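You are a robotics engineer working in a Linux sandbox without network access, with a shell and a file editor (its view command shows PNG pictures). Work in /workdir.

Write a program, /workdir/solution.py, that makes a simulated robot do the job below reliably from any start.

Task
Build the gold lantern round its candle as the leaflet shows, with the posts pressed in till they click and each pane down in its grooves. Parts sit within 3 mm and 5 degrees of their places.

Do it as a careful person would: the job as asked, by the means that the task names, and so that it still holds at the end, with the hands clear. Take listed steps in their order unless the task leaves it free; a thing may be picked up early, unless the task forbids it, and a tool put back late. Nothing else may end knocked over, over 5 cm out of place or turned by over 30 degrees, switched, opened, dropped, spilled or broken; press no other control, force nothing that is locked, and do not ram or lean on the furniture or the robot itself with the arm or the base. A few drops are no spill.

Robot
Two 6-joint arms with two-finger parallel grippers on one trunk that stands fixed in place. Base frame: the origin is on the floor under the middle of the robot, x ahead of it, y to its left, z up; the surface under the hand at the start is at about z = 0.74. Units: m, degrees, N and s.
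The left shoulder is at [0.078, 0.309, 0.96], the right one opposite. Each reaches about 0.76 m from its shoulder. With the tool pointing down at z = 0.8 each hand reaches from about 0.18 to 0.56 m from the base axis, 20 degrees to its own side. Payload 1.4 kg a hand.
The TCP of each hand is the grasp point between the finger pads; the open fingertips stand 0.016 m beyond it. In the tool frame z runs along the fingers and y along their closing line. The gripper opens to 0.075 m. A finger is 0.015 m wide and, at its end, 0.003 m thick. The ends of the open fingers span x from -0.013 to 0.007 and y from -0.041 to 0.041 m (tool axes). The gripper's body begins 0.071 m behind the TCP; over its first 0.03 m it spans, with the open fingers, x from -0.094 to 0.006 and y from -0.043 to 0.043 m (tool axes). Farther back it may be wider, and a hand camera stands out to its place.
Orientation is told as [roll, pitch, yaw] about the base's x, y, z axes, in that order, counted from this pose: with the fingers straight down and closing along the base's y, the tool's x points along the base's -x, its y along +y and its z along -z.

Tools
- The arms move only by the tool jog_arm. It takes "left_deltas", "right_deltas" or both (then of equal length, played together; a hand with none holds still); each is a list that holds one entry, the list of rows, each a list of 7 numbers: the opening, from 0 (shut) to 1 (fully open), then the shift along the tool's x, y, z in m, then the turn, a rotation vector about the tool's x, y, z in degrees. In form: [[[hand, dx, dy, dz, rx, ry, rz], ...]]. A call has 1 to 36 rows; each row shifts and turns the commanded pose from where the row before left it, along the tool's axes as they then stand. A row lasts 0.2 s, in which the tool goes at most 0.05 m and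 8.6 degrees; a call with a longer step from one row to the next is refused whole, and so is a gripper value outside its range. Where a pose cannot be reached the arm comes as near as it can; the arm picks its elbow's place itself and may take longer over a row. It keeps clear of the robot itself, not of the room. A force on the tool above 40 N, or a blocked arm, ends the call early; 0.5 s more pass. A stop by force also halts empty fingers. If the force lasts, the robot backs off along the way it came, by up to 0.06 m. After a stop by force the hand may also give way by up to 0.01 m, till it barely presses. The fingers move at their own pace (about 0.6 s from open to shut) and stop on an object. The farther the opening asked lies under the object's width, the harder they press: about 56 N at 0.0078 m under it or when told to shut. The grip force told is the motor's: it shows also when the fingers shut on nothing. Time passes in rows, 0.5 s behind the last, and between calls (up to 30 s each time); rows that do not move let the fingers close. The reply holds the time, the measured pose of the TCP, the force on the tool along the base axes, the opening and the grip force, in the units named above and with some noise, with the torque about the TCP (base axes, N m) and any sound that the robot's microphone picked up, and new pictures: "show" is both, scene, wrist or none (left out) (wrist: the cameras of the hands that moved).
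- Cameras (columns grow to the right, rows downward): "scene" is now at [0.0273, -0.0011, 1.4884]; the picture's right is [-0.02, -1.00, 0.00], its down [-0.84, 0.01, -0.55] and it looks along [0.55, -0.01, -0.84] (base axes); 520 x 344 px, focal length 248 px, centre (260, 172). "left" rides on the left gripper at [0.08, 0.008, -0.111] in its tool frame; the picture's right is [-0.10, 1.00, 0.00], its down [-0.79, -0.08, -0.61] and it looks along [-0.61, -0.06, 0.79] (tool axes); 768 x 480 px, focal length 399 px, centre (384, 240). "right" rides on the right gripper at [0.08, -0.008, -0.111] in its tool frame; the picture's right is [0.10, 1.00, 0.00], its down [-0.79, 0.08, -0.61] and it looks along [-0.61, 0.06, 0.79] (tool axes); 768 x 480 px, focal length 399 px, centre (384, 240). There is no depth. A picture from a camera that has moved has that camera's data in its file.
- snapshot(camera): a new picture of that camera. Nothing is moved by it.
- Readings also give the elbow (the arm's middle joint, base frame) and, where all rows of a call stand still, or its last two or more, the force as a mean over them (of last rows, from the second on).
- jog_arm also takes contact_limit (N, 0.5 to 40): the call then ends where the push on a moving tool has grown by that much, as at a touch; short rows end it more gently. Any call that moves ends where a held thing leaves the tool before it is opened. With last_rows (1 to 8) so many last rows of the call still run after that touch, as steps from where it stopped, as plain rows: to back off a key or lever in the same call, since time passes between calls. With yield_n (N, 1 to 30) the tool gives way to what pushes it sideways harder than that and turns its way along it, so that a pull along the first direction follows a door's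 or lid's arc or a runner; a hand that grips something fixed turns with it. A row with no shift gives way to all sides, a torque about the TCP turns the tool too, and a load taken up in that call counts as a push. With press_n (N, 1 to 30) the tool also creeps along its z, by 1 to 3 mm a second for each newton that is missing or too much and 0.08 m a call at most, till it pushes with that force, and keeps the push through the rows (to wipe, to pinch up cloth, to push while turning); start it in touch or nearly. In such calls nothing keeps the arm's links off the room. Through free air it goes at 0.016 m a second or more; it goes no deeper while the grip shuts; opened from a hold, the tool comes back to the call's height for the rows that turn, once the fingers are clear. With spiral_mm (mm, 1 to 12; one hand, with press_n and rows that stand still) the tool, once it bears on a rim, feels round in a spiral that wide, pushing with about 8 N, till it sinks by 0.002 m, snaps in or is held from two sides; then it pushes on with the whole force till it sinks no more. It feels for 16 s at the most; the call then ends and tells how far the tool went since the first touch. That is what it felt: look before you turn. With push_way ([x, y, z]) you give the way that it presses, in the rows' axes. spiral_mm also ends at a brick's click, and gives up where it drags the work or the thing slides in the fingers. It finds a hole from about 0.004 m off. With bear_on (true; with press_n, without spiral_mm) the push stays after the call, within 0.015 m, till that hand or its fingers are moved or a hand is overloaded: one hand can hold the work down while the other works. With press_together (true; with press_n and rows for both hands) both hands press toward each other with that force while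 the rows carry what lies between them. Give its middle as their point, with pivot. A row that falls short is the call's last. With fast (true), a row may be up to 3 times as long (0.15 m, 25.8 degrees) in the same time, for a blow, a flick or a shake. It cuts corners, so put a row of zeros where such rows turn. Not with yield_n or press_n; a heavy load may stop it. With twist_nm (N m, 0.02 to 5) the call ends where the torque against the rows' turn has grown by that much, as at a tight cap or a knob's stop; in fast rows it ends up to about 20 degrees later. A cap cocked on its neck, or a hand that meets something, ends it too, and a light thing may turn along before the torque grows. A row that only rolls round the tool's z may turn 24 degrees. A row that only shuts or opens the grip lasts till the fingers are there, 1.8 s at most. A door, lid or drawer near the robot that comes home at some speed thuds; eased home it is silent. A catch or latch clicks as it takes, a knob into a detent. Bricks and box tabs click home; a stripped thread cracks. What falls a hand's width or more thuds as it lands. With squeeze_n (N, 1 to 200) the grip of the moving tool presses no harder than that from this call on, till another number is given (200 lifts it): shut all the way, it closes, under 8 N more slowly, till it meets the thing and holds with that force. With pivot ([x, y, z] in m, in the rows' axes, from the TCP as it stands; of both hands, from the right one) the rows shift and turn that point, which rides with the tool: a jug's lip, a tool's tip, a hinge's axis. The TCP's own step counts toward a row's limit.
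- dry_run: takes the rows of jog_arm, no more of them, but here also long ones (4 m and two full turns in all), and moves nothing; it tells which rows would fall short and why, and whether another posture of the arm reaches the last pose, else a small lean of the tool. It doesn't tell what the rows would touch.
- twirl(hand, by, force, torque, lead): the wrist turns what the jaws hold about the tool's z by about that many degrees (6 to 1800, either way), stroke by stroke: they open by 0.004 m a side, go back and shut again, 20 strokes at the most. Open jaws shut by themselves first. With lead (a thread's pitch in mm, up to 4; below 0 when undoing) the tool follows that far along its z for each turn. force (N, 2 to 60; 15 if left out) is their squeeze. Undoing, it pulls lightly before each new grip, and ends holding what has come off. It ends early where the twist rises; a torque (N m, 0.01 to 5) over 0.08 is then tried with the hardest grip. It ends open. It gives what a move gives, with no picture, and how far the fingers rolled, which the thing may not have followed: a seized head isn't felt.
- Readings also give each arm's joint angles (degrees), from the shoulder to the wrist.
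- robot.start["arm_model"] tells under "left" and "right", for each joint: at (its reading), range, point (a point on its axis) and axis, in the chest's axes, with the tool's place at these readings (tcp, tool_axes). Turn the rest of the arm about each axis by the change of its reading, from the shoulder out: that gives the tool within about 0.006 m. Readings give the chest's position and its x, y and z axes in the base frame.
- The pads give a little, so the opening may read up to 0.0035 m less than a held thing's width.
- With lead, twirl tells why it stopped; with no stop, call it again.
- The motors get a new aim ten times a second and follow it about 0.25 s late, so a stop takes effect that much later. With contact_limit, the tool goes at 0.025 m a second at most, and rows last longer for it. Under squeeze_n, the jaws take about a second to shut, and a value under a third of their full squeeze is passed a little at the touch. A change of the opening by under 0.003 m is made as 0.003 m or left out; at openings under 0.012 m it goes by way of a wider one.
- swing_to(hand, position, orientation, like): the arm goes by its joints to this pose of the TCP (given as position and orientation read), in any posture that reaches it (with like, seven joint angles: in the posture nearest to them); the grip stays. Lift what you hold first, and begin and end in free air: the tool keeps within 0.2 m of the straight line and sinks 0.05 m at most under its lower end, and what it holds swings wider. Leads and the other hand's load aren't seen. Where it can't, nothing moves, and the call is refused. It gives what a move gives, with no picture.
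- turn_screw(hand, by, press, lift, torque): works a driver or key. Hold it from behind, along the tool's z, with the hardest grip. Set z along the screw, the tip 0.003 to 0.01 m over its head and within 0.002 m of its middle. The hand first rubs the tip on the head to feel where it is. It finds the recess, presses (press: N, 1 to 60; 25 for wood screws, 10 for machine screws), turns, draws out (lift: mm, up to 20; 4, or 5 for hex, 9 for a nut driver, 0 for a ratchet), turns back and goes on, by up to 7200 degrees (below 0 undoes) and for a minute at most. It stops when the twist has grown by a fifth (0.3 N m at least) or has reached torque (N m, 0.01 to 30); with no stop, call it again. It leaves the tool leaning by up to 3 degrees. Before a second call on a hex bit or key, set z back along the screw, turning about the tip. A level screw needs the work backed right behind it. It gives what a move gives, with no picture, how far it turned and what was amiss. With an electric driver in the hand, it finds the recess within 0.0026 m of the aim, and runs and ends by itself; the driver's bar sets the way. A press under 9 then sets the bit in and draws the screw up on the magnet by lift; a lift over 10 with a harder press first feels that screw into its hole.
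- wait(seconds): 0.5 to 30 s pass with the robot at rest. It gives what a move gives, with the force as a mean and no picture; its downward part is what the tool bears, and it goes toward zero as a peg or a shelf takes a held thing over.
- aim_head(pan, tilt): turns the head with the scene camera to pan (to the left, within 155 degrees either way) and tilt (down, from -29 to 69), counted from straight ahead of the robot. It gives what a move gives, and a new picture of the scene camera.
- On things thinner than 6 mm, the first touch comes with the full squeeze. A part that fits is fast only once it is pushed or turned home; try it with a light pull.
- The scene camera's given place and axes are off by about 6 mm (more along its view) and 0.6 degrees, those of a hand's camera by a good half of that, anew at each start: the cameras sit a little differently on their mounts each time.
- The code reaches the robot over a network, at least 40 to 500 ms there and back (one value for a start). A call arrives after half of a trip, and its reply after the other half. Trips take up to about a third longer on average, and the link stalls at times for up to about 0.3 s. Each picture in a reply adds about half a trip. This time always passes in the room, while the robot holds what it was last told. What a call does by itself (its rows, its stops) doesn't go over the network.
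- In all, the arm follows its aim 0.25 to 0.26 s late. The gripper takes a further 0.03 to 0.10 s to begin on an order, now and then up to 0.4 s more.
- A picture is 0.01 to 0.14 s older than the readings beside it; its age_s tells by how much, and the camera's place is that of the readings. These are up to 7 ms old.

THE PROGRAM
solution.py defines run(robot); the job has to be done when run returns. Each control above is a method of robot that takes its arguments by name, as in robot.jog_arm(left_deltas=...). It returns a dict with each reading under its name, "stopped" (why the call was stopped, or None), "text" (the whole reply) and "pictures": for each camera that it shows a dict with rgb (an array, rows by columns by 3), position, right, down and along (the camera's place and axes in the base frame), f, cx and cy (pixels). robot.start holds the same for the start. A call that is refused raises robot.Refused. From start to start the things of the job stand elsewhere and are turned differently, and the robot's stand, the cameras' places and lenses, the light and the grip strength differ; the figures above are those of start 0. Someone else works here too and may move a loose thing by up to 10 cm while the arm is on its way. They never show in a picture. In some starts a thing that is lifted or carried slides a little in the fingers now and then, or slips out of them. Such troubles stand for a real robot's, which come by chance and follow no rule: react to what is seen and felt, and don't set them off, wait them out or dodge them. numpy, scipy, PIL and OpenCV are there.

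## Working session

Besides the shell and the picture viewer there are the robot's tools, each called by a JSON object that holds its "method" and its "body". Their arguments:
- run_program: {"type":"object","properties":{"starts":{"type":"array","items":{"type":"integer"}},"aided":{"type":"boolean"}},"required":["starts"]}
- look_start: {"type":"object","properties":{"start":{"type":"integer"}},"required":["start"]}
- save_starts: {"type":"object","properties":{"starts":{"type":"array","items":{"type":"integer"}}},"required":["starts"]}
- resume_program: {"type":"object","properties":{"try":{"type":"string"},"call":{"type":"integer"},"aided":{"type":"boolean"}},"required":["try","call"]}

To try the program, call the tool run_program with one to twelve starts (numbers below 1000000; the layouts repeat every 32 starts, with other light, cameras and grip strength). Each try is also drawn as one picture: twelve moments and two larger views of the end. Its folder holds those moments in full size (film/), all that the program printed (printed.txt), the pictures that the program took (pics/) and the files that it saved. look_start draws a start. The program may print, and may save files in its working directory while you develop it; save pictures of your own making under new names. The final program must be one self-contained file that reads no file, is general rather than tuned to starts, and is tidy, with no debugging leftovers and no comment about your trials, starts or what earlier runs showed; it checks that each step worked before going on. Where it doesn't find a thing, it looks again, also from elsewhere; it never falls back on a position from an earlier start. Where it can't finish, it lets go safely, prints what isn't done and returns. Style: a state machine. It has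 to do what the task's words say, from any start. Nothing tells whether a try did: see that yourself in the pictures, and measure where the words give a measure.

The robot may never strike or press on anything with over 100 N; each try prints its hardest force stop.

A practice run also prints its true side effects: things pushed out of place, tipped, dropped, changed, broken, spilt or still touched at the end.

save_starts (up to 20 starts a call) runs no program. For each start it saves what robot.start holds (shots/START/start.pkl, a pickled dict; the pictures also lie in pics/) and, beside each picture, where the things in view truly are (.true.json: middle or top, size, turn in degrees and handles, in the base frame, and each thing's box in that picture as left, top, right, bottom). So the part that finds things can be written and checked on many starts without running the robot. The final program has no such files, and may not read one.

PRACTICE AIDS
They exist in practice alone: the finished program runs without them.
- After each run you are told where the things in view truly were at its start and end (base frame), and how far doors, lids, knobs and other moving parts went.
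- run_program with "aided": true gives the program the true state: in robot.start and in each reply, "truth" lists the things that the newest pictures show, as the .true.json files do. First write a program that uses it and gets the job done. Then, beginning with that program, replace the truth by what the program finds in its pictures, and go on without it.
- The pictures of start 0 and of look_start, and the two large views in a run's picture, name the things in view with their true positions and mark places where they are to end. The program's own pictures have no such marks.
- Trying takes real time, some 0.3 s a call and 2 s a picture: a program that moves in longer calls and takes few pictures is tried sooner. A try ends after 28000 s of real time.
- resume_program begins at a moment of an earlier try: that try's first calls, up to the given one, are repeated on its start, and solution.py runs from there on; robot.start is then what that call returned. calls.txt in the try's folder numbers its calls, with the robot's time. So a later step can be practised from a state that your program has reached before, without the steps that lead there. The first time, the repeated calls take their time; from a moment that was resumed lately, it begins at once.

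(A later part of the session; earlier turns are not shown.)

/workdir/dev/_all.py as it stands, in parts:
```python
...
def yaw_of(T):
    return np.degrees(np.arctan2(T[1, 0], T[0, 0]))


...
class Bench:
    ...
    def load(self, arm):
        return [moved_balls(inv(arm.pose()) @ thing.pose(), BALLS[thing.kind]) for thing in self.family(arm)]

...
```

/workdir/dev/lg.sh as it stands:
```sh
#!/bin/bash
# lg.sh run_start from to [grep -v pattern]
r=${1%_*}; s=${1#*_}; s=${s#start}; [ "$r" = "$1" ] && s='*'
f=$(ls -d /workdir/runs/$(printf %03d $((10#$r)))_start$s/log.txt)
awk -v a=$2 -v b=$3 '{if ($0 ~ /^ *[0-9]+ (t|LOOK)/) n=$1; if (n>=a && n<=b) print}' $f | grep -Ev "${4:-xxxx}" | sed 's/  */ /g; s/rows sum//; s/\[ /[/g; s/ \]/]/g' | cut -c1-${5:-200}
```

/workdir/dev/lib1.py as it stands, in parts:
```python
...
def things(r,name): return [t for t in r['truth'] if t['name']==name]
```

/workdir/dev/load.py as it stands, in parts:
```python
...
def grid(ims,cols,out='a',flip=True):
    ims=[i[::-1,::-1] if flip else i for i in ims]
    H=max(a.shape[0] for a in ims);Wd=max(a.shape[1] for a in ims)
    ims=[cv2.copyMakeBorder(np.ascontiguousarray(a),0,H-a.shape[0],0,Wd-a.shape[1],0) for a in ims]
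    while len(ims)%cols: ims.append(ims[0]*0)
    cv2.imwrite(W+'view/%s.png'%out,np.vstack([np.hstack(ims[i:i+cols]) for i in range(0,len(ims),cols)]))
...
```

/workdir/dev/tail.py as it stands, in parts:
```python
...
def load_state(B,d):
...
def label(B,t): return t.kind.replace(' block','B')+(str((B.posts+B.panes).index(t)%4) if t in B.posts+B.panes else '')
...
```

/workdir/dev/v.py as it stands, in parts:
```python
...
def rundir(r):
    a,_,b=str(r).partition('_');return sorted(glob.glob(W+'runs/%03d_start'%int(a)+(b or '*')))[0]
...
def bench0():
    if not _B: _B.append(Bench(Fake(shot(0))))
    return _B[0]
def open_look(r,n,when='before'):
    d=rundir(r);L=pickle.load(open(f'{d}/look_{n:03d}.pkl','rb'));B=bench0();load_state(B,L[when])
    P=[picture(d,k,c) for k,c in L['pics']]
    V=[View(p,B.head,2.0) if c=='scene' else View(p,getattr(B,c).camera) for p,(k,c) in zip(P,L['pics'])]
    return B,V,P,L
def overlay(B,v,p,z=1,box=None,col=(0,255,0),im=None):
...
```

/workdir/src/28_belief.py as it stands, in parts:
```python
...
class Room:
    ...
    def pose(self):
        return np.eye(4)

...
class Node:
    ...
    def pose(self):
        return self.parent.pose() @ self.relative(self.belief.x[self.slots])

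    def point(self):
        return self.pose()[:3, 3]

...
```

{"method": "run_program", "body": {"starts": [2,5,9,12,14,4,17,21,26,28], "aided": true}}

```text
start 2: the program ran to its end; ended at 623 s after 527 calls; force stops 0; side effects: none; picture: runs/023_start2/film.png
truly, at the start (base frame, m): lantern base middle [0.396, -0.049, 0.754], turned 107.0 degrees; lantern candle middle [0.434, -0.213, 0.78], turned 80.0 degrees; lantern roof middle [0.376, 0.192, 0.776], turned 84.0 degrees; trellis pane middle [0.416, -0.401, 0.804], turned -99.0 degrees; trellis pane middle [0.465, -0.409, 0.804], turned -99.0 degrees; trellis pane middle [0.514, -0.417, 0.804], turned -99.0 degrees; trellis pane middle [0.564, -0.424, 0.804], turned -99.0 degrees; lantern post middle [0.608, 0.2, 0.813], turned -114.0 degrees; lantern post middle [0.584, 0.146, 0.813], turned -114.0 degrees; lantern post middle [0.56, 0.091, 0.813], turned -114.0 degrees; lantern post middle [0.535, 0.036, 0.813], turned -114.0 degrees; slotted block middle [0.49, -0.413, 0.753], turned -99.0 degrees; large crystal ball middle [0.51, -0.675, 0.757], turned -90.0 degrees; cross arm middle [0.375, -0.825, 0.761], turned -90.0 degrees
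truly, at the end (base frame, m): lantern base middle [0.326, -0.049, 0.754], turned 93.0 degrees; lantern roof middle [0.325, -0.048, 0.908], turned 93.0 degrees; trellis pane middle [0.278, -0.051, 0.818], turned 92.0 degrees; lantern post middle [0.28, -0.099, 0.814], turned -177.0 degrees; lantern post middle [0.276, -0.003, 0.814], turned -177.0 degrees; slotted block middle [0.483, -0.41, 0.753], turned -99.0 degrees
12 site_base Trouble: the base is not seen where it should be
The lantern is built.
calls 527 pics 140 real s 795 cpu 45

start 5: the program ran to its end; ended at 728 s after 506 calls; force stops 0; side effects: none; picture: runs/023_start5/film.png
truly, at the start (base frame, m): lantern base middle [0.442, 0.006, 0.754], turned -140.0 degrees; lantern candle middle [0.383, -0.137, 0.78], turned 18.0 degrees; lantern roof middle [0.384, 0.194, 0.776], turned -98.0 degrees; trellis pane middle [0.527, -0.297, 0.804], turned -90.0 degrees; trellis pane middle [0.577, -0.297, 0.804], turned -90.0 degrees; trellis pane middle [0.627, -0.296, 0.804], turned -90.0 degrees; trellis pane middle [0.677, -0.296, 0.804], turned -90.0 degrees; lantern post middle [0.528, 0.364, 0.813], turned -87.0 degrees; lantern post middle [0.531, 0.304, 0.813], turned -87.0 degrees; lantern post middle [0.534, 0.244, 0.813], turned -87.0 degrees; lantern post middle [0.537, 0.184, 0.813], turned -87.0 degrees; post block middle [0.533, 0.274, 0.75], turned -87.0 degrees; slotted block middle [0.602, -0.297, 0.753], turned -90.0 degrees
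truly, at the end (base frame, m): lantern base middle [0.374, -0.089, 0.754], turned 167.0 degrees; lantern candle middle [0.375, -0.088, 0.8], turned -40.0 degrees; lantern roof middle [0.384, 0.194, 0.776], turned -98.0 degrees; trellis pane middle [0.421, -0.099, 0.818], turned 76.0 degrees; trellis pane middle [0.385, -0.042, 0.818], turned -13.0 degrees; trellis pane middle [0.327, -0.077, 0.818], turned 77.0 degrees; trellis pane middle [0.569, -0.322, 0.804], turned -89.0 degrees; lantern post middle [0.41, -0.146, 0.814], turned -102.0 degrees; lantern post middle [0.316, -0.125, 0.814], turned 167.0 degrees; lantern post middle [0.338, -0.031, 0.814], turned 167.0 degrees; lantern post middle [0.432, -0.053, 0.814], turned -103.0 degrees; slotted block middle [0.496, -0.327, 0.753], turned -89.0 degrees; post block middle [0.532, 0.274, 0.75], turned -87.0 degrees
279 set_pane Trouble: the pane block is not seen where it should be
444 set_pane Trouble: the right arm cannot reach there
456 set_pane Trouble: the right arm has no free way
463 set_pane Trouble: the right arm has no free way
469 set_pane Trouble: the right arm has no free way
475 set_pane Trouble: the right arm has no free way
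481 set_pane Trouble: the right arm has no free way
488 set_pane Trouble: the right arm has no free way
494 set_pane Trouble: the right arm has no free way
500 set_pane Trouble: the right arm has no free way
506 set_pane Trouble: the right arm has no free way
Not done: pane (1), roof (1)
calls 506 pics 166 real s 868 cpu 50

start 9: the program ran to its end; ended at 688 s after 575 calls; force stops 0; side effects: none; picture: runs/023_start9/film.png
truly, at the start (base frame, m): lantern base middle [0.496, -0.139, 0.754], turned -78.0 degrees; lantern candle middle [0.772, -0.295, 0.78], turned 23.0 degrees; lantern roof middle [0.384, 0.352, 0.776], turned 177.0 degrees; trellis pane middle [0.477, -0.36, 0.804], turned -94.0 degrees; trellis pane middle [0.527, -0.364, 0.804], turned -94.0 degrees; trellis pane middle [0.577, -0.367, 0.804], turned -94.0 degrees; trellis pane middle [0.627, -0.371, 0.804], turned -94.0 degrees; lantern post middle [0.542, 0.37, 0.813], turned -93.0 degrees; lantern post middle [0.539, 0.311, 0.813], turned -93.0 degrees; lantern post middle [0.536, 0.251, 0.813], turned -93.0 degrees; lantern post middle [0.534, 0.191, 0.813], turned -93.0 degrees; slotted block middle [0.552, -0.365, 0.753], turned -94.0 degrees; post block middle [0.538, 0.281, 0.75], turned -93.0 degrees; lantern leaflet middle [0.712, 0.017, 0.873], turned -92.0 degrees
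truly, at the end (base frame, m): lantern base middle [0.373, -0.048, 0.754], turned -87.0 degrees; lantern roof middle [0.372, -0.048, 0.908], turned 93.0 degrees; trellis pane middle [0.325, -0.05, 0.818], turned 93.0 degrees; trellis pane middle [0.375, -0.096, 0.818], turned 3.0 degrees; lantern post middle [0.423, -0.093, 0.814], turned -87.0 degrees; lantern post middle [0.418, 0.003, 0.814], turned -88.0 degrees; lantern post middle [0.322, -0.003, 0.814], turned -177.0 degrees; lantern post middle [0.328, -0.099, 0.814], turned -177.0 degrees; slotted block middle [0.518, -0.361, 0.753], turned -94.0 degrees; post block middle [0.537, 0.281, 0.75], turned -93.0 degrees; large crystal ball middle [0.56, -0.625, 0.757], turned -90.0 degrees
525 set_roof Trouble: the roof is not seen where it should be
The lantern is built.
calls 575 pics 145 real s 847 cpu 39

start 12: the program ran to its end; ended at 606 s after 532 calls; force stops 0; side effects: none; picture: runs/023_start12/film.png
truly, at the start (base frame, m): lantern base middle [0.357, 0.056, 0.754], turned -171.0 degrees; lantern candle middle [0.228, -0.136, 0.78], turned 118.0 degrees; lantern roof middle [0.252, 0.285, 0.776], turned 164.0 degrees; trellis pane middle [0.285, -0.279, 0.804], turned -86.0 degrees; trellis pane middle [0.334, -0.275, 0.804], turned -86.0 degrees; trellis pane middle [0.384, -0.271, 0.804], turned -86.0 degrees; trellis pane middle [0.434, -0.268, 0.804], turned -86.0 degrees; lantern post middle [0.431, 0.375, 0.813], turned -100.0 degrees; lantern post middle [0.421, 0.316, 0.813], turned -100.0 degrees; lantern post middle [0.41, 0.257, 0.813], turned -100.0 degrees; lantern post middle [0.4, 0.198, 0.813], turned -100.0 degrees; post block middle [0.416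, 0.287, 0.75], turned -100.0 degrees; slotted block middle [0.359, -0.273, 0.753], turned -86.0 degrees; lantern leaflet middle [0.641, 0.05, 0.873], turned -74.0 degrees
truly, at the end (base frame, m): lantern base middle [0.326, -0.008, 0.754], turned -177.0 degrees; lantern roof middle [0.326, -0.009, 0.908], turned -177.0 degrees; trellis pane middle [0.277, -0.01, 0.818], turned -87.0 degrees; lantern post middle [0.275, 0.037, 0.814], turned 93.0 degrees; lantern post middle [0.28, -0.059, 0.814], turned 93.0 degrees; lantern post middle [0.371, 0.042, 0.814], turned -87.0 degrees; slotted block middle [0.359, -0.273, 0.753], turned -86.0 degrees; post block middle [0.415, 0.287, 0.75], turned -100.0 degrees; large crystal ball middle [0.41, -0.575, 0.757], turned -90.0 degrees; crystal drop middle [0.49, -0.605, 0.776], turned -90.0 degrees; small crystal ball middle [0.41, -0.66, 0.755], turned -90.0 degrees; crystal drop middle [0.49, -0.655, 0.776], turned -90.0 degrees; cross arm middle [0.275, -0.725, 0.761], turned -90.0 degrees; drop block middle [0.49, -0.68, 0.766], turned -90.0 degrees
465 set_roof Trouble: the left arm did not get there: stopped in row 5 (left hand): the held thing left the tool; the commanded pose is now the measured one
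The roof has slipped out of the fingers.
484 set_roof Trouble: the left arm was halted: stopped in row 4 (left hand): the held thing left the tool; the commanded pose is now the measured one
The roof has slipped out of the fingers.
The lantern is built.
calls 532 pics 149 real s 766 cpu 38

start 14: the program ran to its end; ended at 473 s after 420 calls; force stops 0; side effects: none; picture: runs/023_start14/film.png
truly, at the start (base frame, m): lantern base middle [0.462, -0.145, 0.754], turned 138.0 degrees; lantern candle middle [0.529, 0.029, 0.78], turned 32.0 degrees; lantern roof middle [0.313, 0.156, 0.776], turned -152.0 degrees; trellis pane middle [0.24, -0.336, 0.804], turned -95.0 degrees; trellis pane middle [0.29, -0.341, 0.804], turned -96.0 degrees; trellis pane middle [0.339, -0.346, 0.804], turned -96.0 degrees; trellis pane middle [0.389, -0.351, 0.804], turned -96.0 degrees; lantern post middle [0.556, 0.303, 0.813], turned -91.0 degrees; lantern post middle [0.555, 0.243, 0.813], turned -91.0 degrees; lantern post middle [0.554, 0.183, 0.813], turned -91.0 degrees; lantern post middle [0.553, 0.123, 0.813], turned -91.0 degrees; slotted block middle [0.315, -0.344, 0.753], turned -96.0 degrees; post block middle [0.555, 0.213, 0.75], turned -91.0 degrees
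truly, at the end (base frame, m): lantern base middle [0.474, 0.204, 0.754], turned -62.0 degrees; lantern candle middle [0.473, 0.203, 0.8], turned 152.0 degrees; lantern roof middle [0.298, 0.177, 0.776], turned -140.0 degrees; trellis pane middle [0.24, -0.336, 0.804], turned -95.0 degrees; trellis pane middle [0.29, -0.341, 0.804], turned -96.0 degrees; trellis pane middle [0.339, -0.346, 0.804], turned -96.0 degrees; trellis pane middle [0.389, -0.351, 0.804], turned -96.0 degrees; lantern post middle [0.493, 0.269, 0.814], turned 28.0 degrees; lantern post middle [0.538, 0.184, 0.814], turned -62.0 degrees; lantern post middle [0.586, 0.224, 0.813], turned -82.0 degrees; lantern post middle [0.595, 0.165, 0.813], turned -82.0 degrees; slotted block middle [0.315, -0.344, 0.753], turned -96.0 degrees; large crystal ball middle [0.46, -0.675, 0.757], turned -90.0 degrees; post block middle [0.582, 0.254, 0.75], turned -81.0 degrees
40 set_candle Trouble: the candle is not seen where it should be
138 set_post Trouble: the post is not seen where it should be
148 find Trouble: the base is not found
219 set_post Trouble: the left arm did not get there: None
231 set_post Trouble: the left arm did not get there: None
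242 set_post Trouble: the left arm did not get there: None
253 set_post Trouble: the left arm did not get there: None
294 set_post Trouble: the left arm did not get there: None
305 set_post Trouble: the left arm did not get there: None
316 set_post Trouble: the left arm did not get there: None
367 set_post Trouble: the post does not get over its place
385 set_post Trouble: the post does not get over its place
403 set_post Trouble: the post does not get over its place
Not done: post (2), pane (4), roof (1)
calls 420 pics 146 real s 638 cpu 38

start 4: the program ran to its end; ended at 695 s after 555 calls; force stops 0; side effects: none; picture: runs/023_start4/film.png
truly, at the start (base frame, m): lantern base middle [0.462, 0.148, 0.754], turned 106.0 degrees; lantern candle middle [0.648, -0.352, 0.78], turned 94.0 degrees; lantern roof middle [0.438, 0.383, 0.776], turned 76.0 degrees; trellis pane middle [0.396, -0.258, 0.804], turned -114.0 degrees; trellis pane middle [0.442, -0.278, 0.804], turned -114.0 degrees; trellis pane middle [0.488, -0.299, 0.804], turned -114.0 degrees; trellis pane middle [0.533, -0.319, 0.804], turned -114.0 degrees; lantern post middle [0.652, 0.294, 0.813], turned -87.0 degrees; lantern post middle [0.655, 0.234, 0.813], turned -87.0 degrees; lantern post middle [0.658, 0.174, 0.813], turned -87.0 degrees; lantern post middle [0.661, 0.115, 0.813], turned -87.0 degrees; slotted block middle [0.465, -0.288, 0.753], turned -114.0 degrees; post block middle [0.656, 0.204, 0.75], turned -87.0 degrees; large crystal ball middle [0.56, -0.575, 0.757], turned -90.0 degrees; cross arm middle [0.425, -0.725, 0.761], turned -90.0 degrees; small crystal ball middle [0.56, -0.66, 0.755], turned -90.0 degrees
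truly, at the end (base frame, m): lantern base middle [0.363, -0.056, 0.754], turned 92.0 degrees; lantern roof middle [0.362, -0.056, 0.908], turned -88.0 degrees; trellis pane middle [0.314, -0.057, 0.818], turned -88.0 degrees; lantern post middle [0.317, -0.106, 0.814], turned -177.0 degrees; lantern post middle [0.413, -0.102, 0.814], turned -87.0 degrees; lantern post middle [0.313, -0.01, 0.814], turned -178.0 degrees; slotted block middle [0.465, -0.288, 0.753], turned -114.0 degrees; large crystal ball middle [0.56, -0.575, 0.757], turned -90.0 degrees
320 set_pane Trouble: the pane does not find its grooves
The lantern is built.
calls 555 pics 151 real s 864 cpu 41

start 17: the program ran to its end; ended at 874 s after 589 calls; force stops 0; side effects: none; picture: runs/023_start17/film.png
truly, at the start (base frame, m): lantern base middle [0.452, -0.073, 0.754], turned -122.0 degrees; lantern candle middle [0.507, 0.149, 0.78], turned 38.0 degrees; lantern roof middle [0.36, 0.329, 0.776], turned -41.0 degrees; trellis pane middle [0.442, -0.258, 0.804], turned -107.0 degrees; trellis pane middle [0.49, -0.273, 0.804], turned -107.0 degrees; trellis pane middle [0.538, -0.287, 0.804], turned -107.0 degrees; trellis pane middle [0.585, -0.301, 0.804], turned -107.0 degrees; lantern post middle [0.548, 0.406, 0.813], turned -95.0 degrees; lantern post middle [0.542, 0.346, 0.813], turned -95.0 degrees; lantern post middle [0.537, 0.287, 0.813], turned -95.0 degrees; lantern post middle [0.531, 0.227, 0.813], turned -95.0 degrees; large crystal ball middle [0.51, -0.575, 0.757], turned -90.0 degrees; cross arm middle [0.375, -0.725, 0.761], turned -90.0 degrees; slotted block middle [0.514, -0.28, 0.753], turned -107.0 degrees; small crystal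 ball middle [0.51, -0.66, 0.755], turned -90.0 degrees; post block middle [0.539, 0.316, 0.75], turned -95.0 degrees
truly, at the end (base frame, m): lantern base middle [0.366, -0.051, 0.754], turned -87.0 degrees; lantern roof middle [0.365, -0.051, 0.908], turned -177.0 degrees; trellis pane middle [0.318, -0.053, 0.818], turned -87.0 degrees; lantern post middle [0.315, -0.006, 0.814], turned -177.0 degrees; lantern post middle [0.321, -0.102, 0.814], turned -177.0 degrees; lantern post middle [0.417, -0.096, 0.814], turned -177.0 degrees; slotted block middle [0.475, -0.278, 0.753], turned -106.0 degrees; post block middle [0.539, 0.317, 0.75], turned -95.0 degrees; large crystal ball middle [0.51, -0.575, 0.757], turned -90.0 degrees; cross arm middle [0.375, -0.725, 0.761], turned -90.0 degrees; small crystal ball middle [0.51, -0.66, 0.755], turned -90.0 degrees; crystal drop middle [0.59, -0.605, 0.776], turned -90.0 degrees
83 set_post Trouble: the left arm was halted: out of reach
112 set_post Trouble: the left arm was halted: out of reach
The lantern is built.
calls 589 pics 155 real s 1002 cpu 43

start 21: the program ran to its end; ended at 628 s after 477 calls; force stops 0; side effects: none; picture: runs/023_start21/film.png
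truly, at the start (base frame, m): lantern base middle [0.404, -0.073, 0.754], turned 6.0 degrees; lantern candle middle [0.263, -0.151, 0.78], turned 152.0 degrees; lantern roof middle [0.34, 0.284, 0.776], turned 99.0 degrees; trellis pane middle [0.392, -0.278, 0.804], turned -76.0 degrees; trellis pane middle [0.44, -0.266, 0.804], turned -76.0 degrees; trellis pane middle [0.489, -0.254, 0.804], turned -76.0 degrees; trellis pane middle [0.537, -0.242, 0.804], turned -76.0 degrees; lantern post middle [0.558, 0.445, 0.813], turned -100.0 degrees; lantern post middle [0.548, 0.386, 0.813], turned -100.0 degrees; lantern post middle [0.537, 0.327, 0.813], turned -100.0 degrees; lantern post middle [0.527, 0.268, 0.813], turned -100.0 degrees; slotted block middle [0.464, -0.26, 0.753], turned -76.0 degrees; post block middle [0.543, 0.357, 0.75], turned -100.0 degrees
truly, at the end (base frame, m): lantern base middle [0.322, -0.006, 0.754], turned 3.0 degrees; lantern roof middle [0.322, -0.006, 0.908], turned 93.0 degrees; trellis pane middle [0.274, -0.008, 0.818], turned 93.0 degrees; lantern post middle [0.277, -0.056, 0.814], turned -176.0 degrees; lantern post middle [0.272, 0.04, 0.814], turned -176.0 degrees; large crystal ball middle [0.46, -0.525, 0.757], turned -90.0 degrees; slotted block middle [0.464, -0.26, 0.753], turned -76.0 degrees; crystal drop middle [0.54, -0.555, 0.776], turned -90.0 degrees; small crystal ball middle [0.46, -0.61, 0.755], turned -90.0 degrees; post block middle [0.542, 0.357, 0.75], turned -100.0 degrees; cross arm middle [0.325, -0.675, 0.761], turned -90.0 degrees; crystal drop middle [0.54, -0.605, 0.776], turned -90.0 degrees; drop block middle [0.54, -0.63, 0.766], turned -90.0 degrees; large crystal ball middle [0.455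, -0.695, 0.757], turned -90.0 degrees; crystal drop middle [0.54, -0.655, 0.776], turned -90.0 degrees
The lantern is built.
calls 477 pics 127 real s 762 cpu 39

start 26: the program ran to its end; ended at 711 s after 516 calls; force stops 0; side effects: none; picture: runs/023_start26/film.png
truly, at the start (base frame, m): lantern base middle [0.538, 0.018, 0.754], turned 93.0 degrees; lantern candle middle [0.502, -0.11, 0.78], turned 179.0 degrees; lantern roof middle [0.417, 0.283, 0.776], turned -59.0 degrees; trellis pane middle [0.395, -0.279, 0.804], turned -73.0 degrees; trellis pane middle [0.443, -0.265, 0.804], turned -73.0 degrees; trellis pane middle [0.491, -0.251, 0.804], turned -73.0 degrees; trellis pane middle [0.539, -0.236, 0.804], turned -73.0 degrees; lantern post middle [0.572, 0.411, 0.813], turned -91.0 degrees; lantern post middle [0.57, 0.351, 0.813], turned -91.0 degrees; lantern post middle [0.569, 0.291, 0.813], turned -91.0 degrees; lantern post middle [0.568, 0.231, 0.813], turned -91.0 degrees; slotted block middle [0.467, -0.258, 0.753], turned -73.0 degrees; large crystal ball middle [0.56, -0.575, 0.757], turned -90.0 degrees; cross arm middle [0.425, -0.725, 0.761], turned -90.0 degrees; post block middle [0.57, 0.321, 0.75], turned -91.0 degrees
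truly, at the end (base frame, m): lantern base middle [0.376, -0.016, 0.754], turned 92.0 degrees; lantern roof middle [0.375, -0.016, 0.908], turned -178.0 degrees; trellis pane middle [0.328, -0.017, 0.818], turned 93.0 degrees; lantern post middle [0.326, 0.03, 0.814], turned -178.0 degrees; lantern post middle [0.422, 0.034, 0.814], turned -87.0 degrees; lantern post middle [0.33, -0.065, 0.814], turned -177.0 degrees; slotted block middle [0.467, -0.258, 0.753], turned -73.0 degrees; post block middle [0.569, 0.321, 0.75], turned -91.0 degrees; large crystal ball middle [0.56, -0.575, 0.757], turned -90.0 degrees
The lantern is built.
calls 516 pics 134 real s 866 cpu 48

start 28: the program ran to its end; ended at 747 s after 695 calls; force stops 0; side effects: none; picture: runs/023_start28/film.png
truly, at the start (base frame, m): lantern base middle [0.254, 0.024, 0.754], turned -8.0 degrees; lantern candle middle [0.43, -0.133, 0.78], turned -95.0 degrees; lantern roof middle [0.302, 0.216, 0.776], turned -87.0 degrees; trellis pane middle [0.437, -0.371, 0.804], turned -72.0 degrees; trellis pane middle [0.484, -0.355, 0.804], turned -72.0 degrees; trellis pane middle [0.531, -0.34, 0.804], turned -72.0 degrees; trellis pane middle [0.579, -0.324, 0.804], turned -72.0 degrees; lantern post middle [0.499, 0.202, 0.813], turned -108.0 degrees; lantern post middle [0.48, 0.145, 0.813], turned -108.0 degrees; lantern post middle [0.461, 0.088, 0.813], turned -108.0 degrees; lantern post middle [0.442, 0.031, 0.813], turned -108.0 degrees; large crystal ball middle [0.41, -0.625, 0.757], turned -90.0 degrees; small crystal ball middle [0.41, -0.71, 0.755], turned -90.0 degrees; slotted block middle [0.508, -0.347, 0.753], turned -72.0 degrees; cross arm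 middle [0.275, -0.775, 0.761], turned -90.0 degrees; crystal drop middle [0.49, -0.705, 0.776], turned -90.0 degrees
truly, at the end (base frame, m): lantern base middle [0.335, -0.096, 0.754], turned 93.0 degrees; lantern roof middle [0.334, -0.096, 0.908], turned -87.0 degrees; trellis pane middle [0.336, -0.143, 0.818], turned 3.0 degrees; trellis pane middle [0.382, -0.093, 0.818], turned 93.0 degrees; trellis pane middle [0.287, -0.098, 0.818], turned 93.0 degrees; lantern post middle [0.284, -0.05, 0.814], turned -177.0 degrees; lantern post middle [0.289, -0.146, 0.814], turned -177.0 degrees; lantern post middle [0.385, -0.141, 0.814], turned -87.0 degrees; slotted block middle [0.508, -0.347, 0.753], turned -72.0 degrees; large crystal ball middle [0.41, -0.625, 0.757], turned -90.0 degrees; crystal drop middle [0.49, -0.655, 0.776], turned -90.0 degrees; small crystal ball middle [0.41, -0.71, 0.755], turned -90.0 degrees; post block middle [0.469, 0.117, 0.75], turned -108.0 degrees; crystal drop middle [0.49, -0.705, 0.776], turned -90.0 degrees
124 set_post Trouble: the post does not find its socket
389 set_pane Trouble: the pane does not find its grooves
508 set_pane Trouble: the pane does not find its grooves
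The lantern is built.
calls 695 pics 193 real s 981 cpu 55
```

```bash
cd /workdir/dev; ./lg.sh 023_14 100 175 'miss|settle' 230
```

```text
 100 t136.9 l 1  [1.4 0.4 3.7] at [363.6 -106.4 867.3] F [-2.1, 3.0, -1.0] op 0.0173 
 101 t137.8 l 1  [1.9 0.1 3.5] at [362.8 -106.7 864.7] F [0.7, 0.2, 0.0] op 0.0173 
 102 t138.7 l 1  [1.4 0.2 3.4] at [363.3 -106.7 860.6] F [-0.3, 0.1, 2.7] op 0.0175 
 104 t140.8 l 6  [20. 18.2 25.5] at [362.2 -106.3 858.3] F [-1.3, 1.9, 5.9] op 0.0173 
 106 t142.4 l 3  [10.1 8.8 12.9] at [361.4 -105. 857.6] F [-0.5, 1.2, 9.5] op 0.0173 
 108 t143.9 l 3  [9.9 8.5 12.9] at [361. -105.3 856.4] F [-0.2, -1.0, 14.6] op 0.0173 
 110 t145.4 l 3  [9.7 8.3 12.8] at [360.8 -105. 854.5] F [-0.3, -0.9, 18.0] op 0.0175 ['heard: snap'] 
 111 t148.2 l 10  [-49.6 -42.2 -65.7] at [365.1 -106. 859.7] F [0.5, -0.7, -0.5] op 0.0175 
 112 t149.2 l 1  [-0.1 1.8 3.1] at [364.9 -105.8 859.3] F [-1.7, 1.1, -0.3] op 0.0175 
 113 t150.5 l 2  [0. 0. 0.] at [364.5 -106.3 859.2] F [0.1, 0.0, 0.4] op 0.0425 
 114 t152.2 l 5  [1.2 -2.2 -54.8] at [343.5 -106.1 904.7] F [0.5, -0.1, -0.5] op 0.0425 
 116 LOOK l r base:247/0.91 roof:75/0.85 postB:119/0.97 paneB:25/1.00 candle:80/0.99 post0:143/0.97 post1:128/0.96 post2:39/0.97 post3:207/0.85 pane1:8/0.75 0.2s
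 LEFT post3 left [-1.17 3.36 0.6 0.38 0.35 0.48] [0.2 0.01 0.38 -0.06 0.07 -0.32]
 116 t STATE set_post
 118 t158.2 r 20  [111.3 -49.3 -225.6] at [267. -393.6 1020.1] F [1.1, -1.1, -0.1] op 0.0746 
 120 t162.6 l 17  [-199.4 335.8 55.7] at [534.1 241.6 910.1] F [2.7, -0.6, 0.6] op 0.0425 
 121 LOOK l postB:59/1.00 post0:135/0.96 post1:135/0.94 post2:104/0.92 0.1s
 122 t164.1 l 2  [0.7 1.8 14.3] at [538.4 241.1 894.7] F [-1.0, -0.1, 0.3] op 0.0425 
 123 t165.8 l 5  [1.4 1.8 35.4] at [550.3 244. 860.1] F [-1.0, -0.6, -0.9] op 0.0425 
 124 LOOK l postB:87/1.00 post0:132/0.92 post1:123/0.96 post2:114/0.91 0.1s
 125 t167.2 l 1  [0.1 -0.4 5.7] at [551.8 243.2 854.3] F [-1.3, -0.5, 0.6] op 0.0425 
 126 t168.5 l 2  [0. 0. 0.] at [551.8 243. 854.4] F [-0.7, 0.2, 1.5] op 0.0173 
 127 t170.0 l 4  [-10.8 -1.7 -26.8] at [549.4 242.5 873.8] F [-0.1, -0.8, -1.1] op 0.0173 
 128 t170.9 l 1  [-2.2 0. -2.4] at [550.8 242.6 878.4] F [1.8, 0.0, -0.8] op 0.0173 
 129 LOOK l postB:60/1.00 post0:134/0.95 post1:136/0.97 post2:103/0.90 0.1s
 131 t179.3 l 31  [-45.5 -393.4 -6.8] at [266.7 -106.2 902.2] F [0.2, -0.9, -0.7] op 0.0173 
 132 LOOK l base:43/1.00 paneB:48/1.00 candle:12/1.00 post2:100/0.91 post3:121/0.96 pane0:63/0.65 pane1:10/0.90 pane2:42/0.71 0.1s
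 134 t184.6 r 18  [209.3 222.9 -14.9] at [85.9 -166.1 965.5] F [0.0, -0.1, -0.4] op 0.0746 
 136 LOOK l r base:153/0.89 roof:41/0.93 postB:49/1.00 paneB:97/0.95 candle:59/0.98 post0:92/0.90 post1:44/0.66 post2:180/0.78 post3:195/0.87 pane0:176/0.80 pane1:120/0.72 pane2:239/0.47 MISSING ['pane3', 'pane2'] 0.7s
 138 LOOK l r base:156/0.89 roof:42/0.93 postB:49/0.98 paneB:106/0.88 candle:59/0.98 post0:91/0.88 post1:43/0.65 post2:181/0.78 post3:194/0.86 pane0:176/0.81 pane1:196/0.49 MISSING ['pane2', 'pane3', 'pane1'] 0.7s
 138 t TROUBLE Trouble('the post is not seen where it should be')
 138 t STATE recover
 138 t STATE survey
 140 LOOK s base:80/0.74 roof:33/1.00 postB:19/1.00 paneB:77/0.99 candle:8/1.00 post0:19/0.68 post1:23/0.65 post2:9/0.44 pane0:62/0.85 pane1:57/0.82 pane2:63/0.78 pane3:66/0.74 0.1s
 142 t198.4 l 34  [-124. 461.8 89.] at [550.2 241.8 880.4] F [-0.8, 0.5, -2.3] op 0.0173 
 144 t202.3 r 14  [-214.7 -231.4 23.2] at [265.2 -393.1 1020.4] F [-0.1, 0.4, -0.7] op 0.0746 
 146 LOOK s roof:67/0.28 paneB:77/0.97 candle:29/0.00 post2:25/0.76 post3:32/0.00 pane0:61/0.85 pane1:57/0.77 pane2:63/0.78 pane3:66/0.71 MISSING ['base', 'postB', 'post0', 'post1', 'roof', 'candle', 'post3'] 0.4s
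 SHIFT post2 in hand [-0.03 0.57 3.1 0.02 0.03 0.02]
 147 LOOK l postB:96/0.71 post0:135/0.95 post1:35/1.00 post2:103/0.88 0.1s
 148 LOOK r paneB:19/1.00 pane0:144/0.95 pane1:168/0.95 pane2:62/0.79 0.1s
 148 t STATE find
 148 t TROUBLE Trouble('the base is not found')
 148 t STATE recover
 149 t208.4 l 2  [-2.9 -1.3 -10.8] at [549.1 241.4 885.6] F [-0.8, 0.1, -1.2] op 0.0173 
 150 t209.8 l 3  [-8.9 -0.7 -20.7] at [549.4 241.4 907.5] F [0.2, 0.5, -0.7] op 0.0173 
 151 t211.1 l 3  [-8.3 -0.6 -19.8] at [550.2 241.9 931.6] F [-0.1, -1.0, -0.3] op 0.0173 
 152 t212.4 l 3  [-7.2 -0.8 -18.] at [549.8 240.7 954.9] F [-2.2, 0.3, -1.3] op 0.0173 
 153 t213.8 l 3  [-6.7 -0.1 -16.4] at [549.1 241.4 972.9] F [-3.0, 0.3, -2.7] op 0.0173 
 154 t215.1 l 3  [-7.2 -0.4 -17.1] at [549.4 241.4 991.7] F [-4.3, 0.1, -3.8] op 0.0173 
 155 t216.0 r 1  [1.8 -0.4 -0.2] at [264.8 -393.9 1020.6] F [1.1, 0.1, -0.2] op 0.0746 
 155 t STATE survey
 157 LOOK s roof:67/0.99 postB:71/0.83 paneB:77/0.95 post0:26/0.73 post1:27/0.74 post2:33/0.67 pane0:61/0.89 pane1:57/0.86 pane2:62/0.79 pane3:66/0.67 0.1s
 159 t221.9 l 11  [40.3 4.1 102.9] at [551.5 242. 882.7] F [0.6, 0.4, -0.2] op 0.0173 
 161 LOOK s base:96/0.90 roof:68/0.99 postB:50/0.78 paneB:77/0.97 candle:10/1.00 post0:26/0.73 post1:26/0.73 post2:22/0.50 post3:19/0.16 pane0:61/0.85 pane1:57/0.88 pane2:62/0.79 pane3:66/0.64 0.1s
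 162 LOOK l base:36/1.00 postB:91/0.78 post0:135/0.95 post1:35/1.00 post2:104/0.90 0.1s
 163 LOOK r paneB:19/1.00 pane0:141/0.95 pane1:158/0.96 pane2:59/0.81 0.1s
 163 t STATE site_base
 163 t STATE set_post
 165 t229.9 l 11  [23.1 -62.2 -20.5] at [535.1 178.9 894.7] F [-0.4, 0.1, 0.8] op 0.0173 
 166 LOOK l base:62/0.87 postB:117/0.87 candle:12/1.00 post0:86/0.99 post1:32/0.94 post2:103/0.73 0.1s
 168 t236.2 r 24  [-322.3 270. 299.1] at [486.6 2.9 883.3] F [-1.2, -0.5, 0.3] op 0.0746 
 170 LOOK l r base:314/0.85 roof:82/0.98 postB:211/0.91 candle:70/0.99 post0:203/0.99 post1:152/0.91 post2:194/0.82 MISSING ['post3'] 0.6s
 171 t238.8 l 3  [8.2 -1.1 16.1] at [535.2 176.3 877.7] F [0.1, 0.6, -0.6] op 0.0173 
 173 LOOK l r base:307/0.81 roof:80/0.97 postB:199/0.89 candle:80/0.95 post0:201/1.00 post1:151/0.94 post2:181/0.83 MISSING ['post3'] 0.5s
 174 t240.9 l 1  [1.2 -0.2 3.6] at [535.7 174.8 873.6] F [3.3, -0.9, 0.5] op 0.0173 
 175 t241.8 l 1  [0.9 0.7 2.7] at [534.8 175.6 869.3] F [0.1, 0.0, -1.0] op 0.0173 
```

```bash
cd /workdir/dev; python - <<'E'
from v import *
ims=[]
for n in (140,146):
    B,V,P,L=open_look('023_14',n,'after' if n==140 else 'before');ims.append(overlay(B,V[0],P[0],1.5))
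    print(n,[(label(B,t),t.known,t.point().round(3).tolist()) for t in B.things[:9]])
grid(ims,2,flip=False)
E
grep -E "^ *14[0-4]" ../runs/023_start14/calls.txt | cut -c1-200
```

```text
140 [('base', True, [0.32, -0.05, 0.74]), ('roof', True, [0.311, 0.158, 0.74]), ('postB', True, [0.553, 0.217, 0.74]), ('paneB', True, [0.319, -0.344, 0.74]), ('candle', True, [0.32, -0.049, 0.76]), ('post0', True, [0.553, 0.127, 0.76]), ('post1', True, [0.553, 0.187, 0.76]), ('post2', True, [0.274, -0.101, 0.801]), ('post3', True, [0.371, -0.095, 0.76])]
146 [('base', True, [0.319, -0.049, 0.74]), ('roof', True, [0.311, 0.158, 0.74]), ('postB', True, [0.553, 0.217, 0.74]), ('paneB', True, [0.319, -0.344, 0.74]), ('candle', True, [0.32, -0.05, 0.76]), ('post0', True, [0.553, 0.126, 0.76]), ('post1', True, [0.553, 0.187, 0.76]), ('post2', True, [0.552, 0.247, 0.786]), ('post3', True, [0.269, -0.004, 0.76])]
140 188.9 s snapshot
141 190.9 s dry_run
142 198.4 s jog_arm
143 198.7 s dry_run
144 202.3 s jog_arm
```

View /workdir/view/a.png

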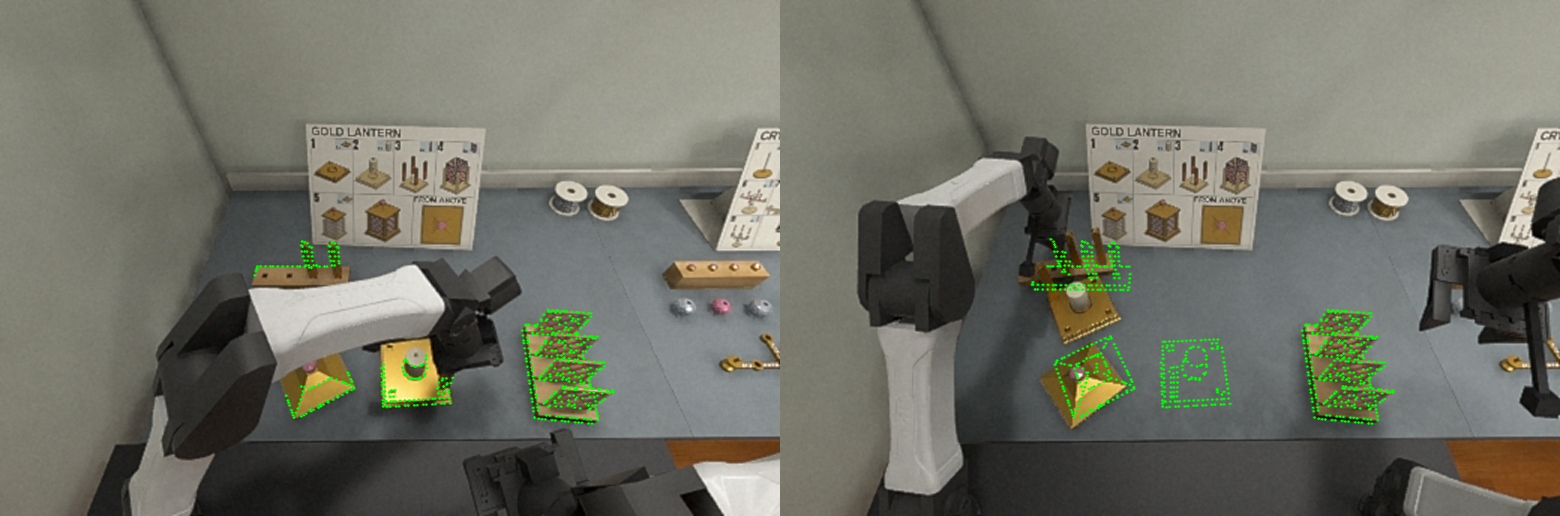

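```bash
cd /workdir/dev; ./lg.sh 023_14 30 50 'miss|settle' 200 | grep -E "LOOK|STATE|SHIFT|TROUB"; echo; ./lg.sh 023_5 258 300 'miss|settle' 200 | grep -E "LOOK|STATE|SHIFT|TROUB"; ./lg.sh 023_5 428 457 'settle' 170
```

```text
 31 LOOK r base:202/0.98 roof:83/0.72 postB:31/1.00 candle:15/0.93 post0:11/1.00 post1:26/1.00 post2:14/1.00 post3:3/1.00 0.1s
 31 t STATE set_candle
 36 LOOK l base:9/1.00 postB:8/1.00 paneB:25/1.00 candle:87/0.83 post0:65/0.85 0.1s
 39 LOOK l base:44/0.89 postB:17/0.18 paneB:33/0.58 post0:70/0.67 pane0:8/0.88 MISSING ['candle'] 0.2s
 40 LOOK l base:44/0.89 postB:17/0.18 paneB:33/0.61 post0:71/0.68 pane0:8/0.88 MISSING ['candle'] 0.2s
 40 t TROUBLE Trouble('the candle is not seen where it should be')
 40 t STATE recover
 43 t STATE survey
 45 LOOK s base:130/0.92 roof:66/0.98 postB:34/1.00 paneB:76/0.96 candle:21/0.86 post0:7/0.43 post2:4/0.75 pane0:61/0.87 pane1:57/0.84 pane2:62/0.76 pane3:64/0.70 0.1s
 49 LOOK s base:129/0.91 roof:66/0.98 postB:67/1.00 paneB:76/0.95 candle:25/1.00 post0:25/0.60 post1:29/0.69 post2:29/0.59 post3:32/0.69 pane0:61/0.85 pane1:57/0.84 pane2:62/0.73 pane3:64/0.72 0.1s
 50 LOOK l roof:12/1.00 postB:124/0.98 candle:36/0.89 post0:126/0.85 post1:120/0.75 post2:119/0.85 post3:50/0.96 0.1s

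 278 LOOK r pane0:116/0.66 pane1:217/0.47 pane2:199/0.57 pane3:107/0.39 MISSING ['paneB', 'pane1', 'pane3'] 0.4s
 279 LOOK r pane0:82/0.56 pane1:211/0.57 pane3:164/0.44 MISSING ['paneB', 'pane2', 'pane3'] 0.4s
 279 t TROUBLE Trouble('the pane block is not seen where it should be')
 279 t STATE recover
 282 t STATE survey
 SHIFT paneB [-16.21 5.25 0. 0. -0. 0.53]
 284 LOOK s base:76/0.84 roof:54/0.96 postB:65/0.85 paneB:59/0.85 candle:14/1.00 post0:20/0.70 post1:18/0.61 post2:14/0.50 post3:21/0.81 pane0:44/0.64 pane1:41/0.76 pane2:8/0.62 pane3:18/0.89 0.2s
 288 LOOK s base:76/0.83 roof:54/0.96 postB:66/0.86 paneB:59/0.85 candle:14/1.00 post0:20/0.70 post1:18/0.61 post2:14/0.50 post3:21/0.81 pane0:37/0.73 pane1:40/0.82 pane2:43/0.74 pane3:50/0.60 0.1s
 289 LOOK l roof:58/0.67 postB:134/1.00 0.1s
 SHIFT paneB [1.53 3.19 -0.01 -0.01 0. -0.19]
 290 LOOK r base:38/0.55 paneB:80/0.65 post0:111/0.95 pane0:71/0.73 pane1:101/0.83 pane2:185/0.79 MISSING ['pane3'] 0.3s
 290 t STATE set_pane
 293 LOOK r pane0:229/0.60 pane1:209/0.51 pane2:110/0.71 pane3:108/0.62 MISSING ['paneB', 'pane1'] 0.3s
 SHIFT pane3 [-0.18 0.3 3.65 2.49 -1.4 -1.22]
 294 LOOK r pane0:229/0.63 pane1:207/0.55 pane2:110/0.71 pane3:109/0.61 MISSING ['paneB'] 0.3s
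 297 LOOK r pane0:184/0.60 pane1:191/0.54 pane2:114/0.68 pane3:94/0.52 MISSING ['paneB', 'pane1', 'pane3'] 0.3s
 298 LOOK r pane0:184/0.61 pane1:190/0.55 pane2:114/0.74 MISSING ['paneB', 'pane3'] 0.2s
 428 t630.5 r 5  [2.8 3.7 -47.6] at [324.3 -107.2 898.7] F [-0.1, 0.6, -0.4] op 0.0262 
 miss [0.07 -0.59 -1.65] [-0.38 0.01 -0.09] lead [-0.03 0.3 0.8]
 430 LOOK r l base:86/0.81 roof:92/0.92 postB:140/0.99 paneB:135/1.00 candle:65/0.95 post0:124/0.92 post1:141/0.87 post2:167/0.90 post3:99/0.89 pane0:181/0.81 pane1:258/0
 LEFT pane1 right [0.49 0.3 0.37 0.13 -0.12 -0.35] [0.44 0.14 -0.06 -0.13 0.01 -0.26]
 430 t STATE set_pane
 432 t642.0 l 28  [-150.6 490.6 53.8] at [269.1 403.1 1032.1] F [-0.7, 0.0, 0.9] op 0.0749 
 434 t646.4 r 15  [196.7 -216.9 -47.2] at [508.6 -351.1 889.9] F [-0.9, -0.3, -0.5] op 0.0262 
 435 LOOK r base:52/0.85 roof:4/1.00 paneB:69/0.70 post1:60/0.98 pane0:98/0.92 pane1:3/0.33 0.1s
 436 t648.2 r 2  [-0.6 0.5 14.8] at [506.9 -348.4 875.6] F [-2.4, -0.2, 0.0] op 0.0262 
 miss [0.03 -0.64 1.26] [0.42 -0.26 -0.] lead [-0.03 0.3 -0.6]
 437 t650.1 r 4  [0.6 -2. 26.6] at [508.4 -345.9 851.2] F [1.0, -0.3, 0.0] op 0.0262 
 miss [0.52 -2.54 2.46] [0.05 -0.16 -0.04] lead [-0.35 1.48 -1.82]
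 438 LOOK r base:37/0.81 paneB:72/0.79 post1:28/0.86 pane0:105/0.91 0.1s
 439 t652.0 r 2  [-2.2 -0.5 7.] at [508.4 -342.4 844.1] F [0.4, -0.4, -0.3] op 0.0262 
 miss [-0.08 -1.14 0.65] [-0.02 -0.15 -0.2] lead [-0.35 1.99 -2.14]
 440 t653.5 r 2  [0. 0. 0.] at [508.2 -342.6 843.7] F [-0.8, -0.6, -0.2] op 0.0032 
 441 t654.7 r 2  [-3. -13.2 0.1] at [512.2 -341.8 844.2] F [-4.6, 0.8, 0.4] op 0.0032 
 miss [-9.39 -2.63 -0.21] [-0.08 2.03 -0.32] lead [4.52 3.31 -2.15]
 442 t656.2 r 3  [-5.2 -18.2 -0.2] at [517. -339.9 846.1] F [-4.5, -1.1, 1.1] op 0.0032 
 miss [-17.99 -3.96 0.85] [-1.04 4.4 -0.21] lead [13.97 5.45 -2.14]
 443 t658.0 r 4  [-6.2 -22.8 -0.7] at [536.2 -334.8 845.4] F [-6.3, -0.8, 1.1] op 0.0032 
 miss [-12.32 -2.12 0.64] [-0.52 2.82 -0.53] lead [20.34 6.74 -1.15]
 444 t659.6 r 4  [-5.2 -19.7 -0.1] at [561.3 -326.6 832.7] F [-3.7, 0.1, 0.0] op 0.0032 
 miss [-0.8 2.98 -11.74] [-0.02 1.45 -0.24] lead [21.6 5.69 6.91]
 444 t TROUBLE Trouble('the right arm cannot reach there')
 444 t STATE recover
 445 t660.8 l 1  [-2.1 -1. -2.] at [269.6 402.3 1033.3] F [-1.4, -0.2, -1.1] op 0.0749 
 446 t662.3 r 3  [7.1 21. 11.] at [583.1 -329.4 851.] F [5.7, -2.1, 4.1] op 0.0032 
 447 t663.9 r 2  [0. 0. 0.] at [583. -329.7 844.6] F [4.8, -0.2, 2.4] op 0.0234 
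 448 t666.2 r 7  [-0.2 -20. -22.7] at [584.1 -331.9 858.] F [0.8, -0.5, -0.4] op 0.0231 
 miss [2.22 -0.43 3.89] [0.07 -0.67 0.08] lead [-1.14 0.22 -1.86]
 448 t STATE survey
 SHIFT paneB [-5.99 -17.64 -0.05 -0. -0. 0.24]
 450 LOOK s base:57/0.88 roof:54/1.00 postB:66/0.88 paneB:72/0.76 candle:11/1.00 post0:20/0.80 post1:17/0.65 post2:13/0.62 post3:21/0.86 pane1:40/0.72 pane3:35/0.74 MISSI
 452 t676.2 r 28  [95.5 197.1 -199.] at [258.3 -387.7 1014.3] F [-1.0, 0.6, -1.3] op 0.0231 
 454 LOOK s base:57/0.88 roof:54/1.00 postB:66/0.86 paneB:64/0.70 candle:11/1.00 post0:20/0.70 post1:17/0.65 post2:13/0.62 post3:21/0.86 pane0:45/0.58 pane1:41/0.80 pane3
 455 LOOK l roof:59/0.68 postB:135/1.00 0.1s
 SHIFT pane0 [0.69 0.91 -7.47 -1.78 0.37 0.25]
 456 LOOK r base:50/0.74 paneB:102/0.94 post0:117/0.90 pane0:112/0.69 pane3:27/0.67 0.1s
 456 t STATE set_pane
 456 t TROUBLE Trouble('the right arm has no free way')
 456 t STATE recover
 457 t680.8 r 1  [3.5 -0.2 3.7] at [260.5 -389.4 1017.6] F [0.7, -0.8, 1.4] op 0.0262 
 457 t STATE survey
```

```bash
cd /workdir/dev; python - <<'E'
from v import *
for r,k,ns in (('023_2','base',(2,12,40)),('023_14','candle',(2,40,60))):
    fs=sorted(glob.glob(rundir(r)+'/look_*.pkl'));last=None
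    for f in fs[:12]:
        B=bench0();load_state(B,pickle.load(open(f,'rb'))['before']);T=getattr(B,k).pose()
        print(r,f[-7:-4],T[:3,3].round(3).tolist(),round(yaw_of(T)),end=' | ')
    print()
E
./lg.sh 023_17 76 90 'settle' 260; ./lg.sh 023_17 108 114 'settle' 260
```

```text
023_2 007 [0.388, -0.048, 0.74] 17 | 023_2 008 [0.389, -0.048, 0.74] 17 | 023_2 011 [0.39, -0.049, 0.74] 17 | 023_2 012 [0.39, -0.049, 0.74] 17 | 023_2 016 [0.39, -0.049, 0.74] 17 | 023_2 020 [0.351, -0.13, 0.74] 19 | 023_2 021 [0.352, -0.13, 0.74] 18 | 023_2 022 [0.352, -0.13, 0.74] 18 | 023_2 025 [0.352, -0.129, 0.74] 17 | 023_2 028 [0.353, -0.129, 0.74] 17 | 023_2 032 [0.354, -0.128, 0.745] 17 | 023_2 037 [0.32, -0.048, 0.749] 3 | 
023_14 007 [0.527, 0.033, 0.74] 0 | 023_14 008 [0.527, 0.033, 0.74] 0 | 023_14 011 [0.527, 0.034, 0.74] 0 | 023_14 014 [0.528, 0.033, 0.74] 0 | 023_14 019 [0.528, 0.034, 0.74] 0 | 023_14 024 [0.528, 0.034, 0.74] 0 | 023_14 031 [0.528, 0.034, 0.74] 0 | 023_14 036 [0.529, 0.034, 0.74] 0 | 023_14 039 [0.528, 0.034, 0.74] 0 | 023_14 040 [0.528, 0.034, 0.74] 0 | 023_14 045 [0.528, 0.033, 0.74] 0 | 023_14 049 [0.528, 0.033, 0.74] 0 | 
 76 t127.2 r 18  [72. 304.7 74.4] at [275.5 -93.1 917.2] F [-0.3, -0.5, -1.0] op 0.0745 
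 78 LOOK l r base:314/0.93 postB:100/0.97 paneB:174/0.97 candle:87/0.95 post0:119/0.99 post1:183/0.92 post2:94/0.99 post3:3/1.00 pane0:166/0.70 pane1:164/0.74 pane2:149/0.87 pane3:238/0.86 0.2s
 79 t130.4 l 3  [7.8 -1.4 17.5] at [412. -101.9 877.5] F [-3.4, 3.8, -1.3] op 0.0174 
 miss [-3.07 1.59 -1.52] [0.32 0.4 -0.06] lead [1.2 -0.52 0.81]
 81 LOOK l r base:299/0.92 postB:99/0.99 paneB:174/0.97 candle:98/0.97 post0:119/0.97 post1:177/0.91 post2:95/0.99 post3:4/0.75 pane0:162/0.74 pane1:148/0.76 pane2:128/0.84 pane3:244/0.83 0.2s
 82 t133.0 l 1  [0.1 1. 2.1] at [412.2 -102. 878.] F [-0.3, -0.4, -0.8] op 0.0174 
 miss [-2.84 1.62 1.8] [0.31 0.46 -0.11] lead [2.24 -1.05 -0.02]
 83 t134.2 l 1  [0.8 0.9 3.3] at [412.4 -101.9 878.3] F [-0.2, 0.6, -1.1] op 0.0174 ['left hand out of reach, approached as far as the arm can: row 1 (row 1: the arm would meet the other arm; short by 0.004 m and 0.0 degrees)'] 
 83 t TROUBLE Trouble('the left arm was halted: out of reach')
 83 t STATE recover
 84 t135.4 l 1  [-1.8 0.8 -1.7] at [413.7 -103.3 881.2] F [-0.1, 0.1, -1.4] op 0.0174 
 85 t137.1 l 4  [-10.1 2.2 -20.5] at [416.9 -104.4 907.4] F [-3.4, 3.0, -1.6] op 0.0174 
 miss [4.35 -2.49 6.02] [-0.53 -0.82 0.16] lead [-1.47 0.78 -3.04]
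 86 t138.2 r 1  [-2.8 0.6 -0.6] at [276. -93.4 916.6] F [-0.5, -0.4, 0.0] op 0.0745 
 86 t STATE survey
 88 LOOK s base:64/0.97 roof:7/1.00 postB:23/1.00 paneB:4/1.00 post2:26/0.85 post3:31/0.77 pane0:38/0.84 pane1:32/0.94 pane2:7/0.86 0.1s
 90 t147.9 l 27  [133.1 287.3 -26.] at [536. 285.6 885.3] F [1.0, -0.8, -0.2] op 0.0174 
 108 t175.4 l 1  [1.7 -1.1 2.4] at [415.6 -104.3 874.8] F [-0.6, 0.1, -1.3] op 0.0174 
 miss [1.01 -2.04 0.9] [-0.42 -0. -0.02] lead [-2.59 1.66 -0.41]
 109 t176.6 l 1  [0.8 -0.5 0.1] at [415.2 -104.7 875.3] F [0.8, -0.8, -0.3] op 0.0174 
 miss [0.79 -2.28 1.37] [-0.32 -0.1 0.02] lead [-2.9 2.52 -1.12]
 110 t177.7 l 1  [1.1 -0.3 0.3] at [413.9 -102.7 873.9] F [0.8, -1.7, -1.3] op 0.0174 
 miss [-0.78 0.05 0.05] [-0.14 0.07 0.05] lead [-2.59 2.39 -1.12]
 111 t178.8 l 1  [1.2 0.2 3.3] at [413.7 -102.6 871.1] F [0.4, -0.7, -0.5] op 0.0174 
 miss [-0.95 0.19 0.74] [-0.14 0.07 0.06] lead [-2.19 2.19 -1.5]
 112 t179.9 l 1  [1.5 0.2 4.1] at [413.4 -102.9 871.1] F [0.6, -0.1, -0.5] op 0.0174 ['left hand out of reach, approached as far as the arm can: row 1 (row 1: the arm would meet the other arm; short by 0.004 m and 0.0 degrees)'] 
 112 t TROUBLE Trouble('the left arm was halted: out of reach')
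 112 t STATE recover
 113 t181.1 l 1  [-1.9 0.9 -1.7] at [415.3 -104.3 874.] F [0.9, -0.4, -1.1] op 0.0174 
 114 t182.8 l 4  [-10.3 3. -20.4] at [417.3 -105.1 896.3] F [0.1, -0.7, -0.8] op 0.0174 
 miss [2.47 -1.87 2.21] [-0.42 -0.36 0.07] lead [-0.93 0.57 -1.14]
 114 t STATE survey
```

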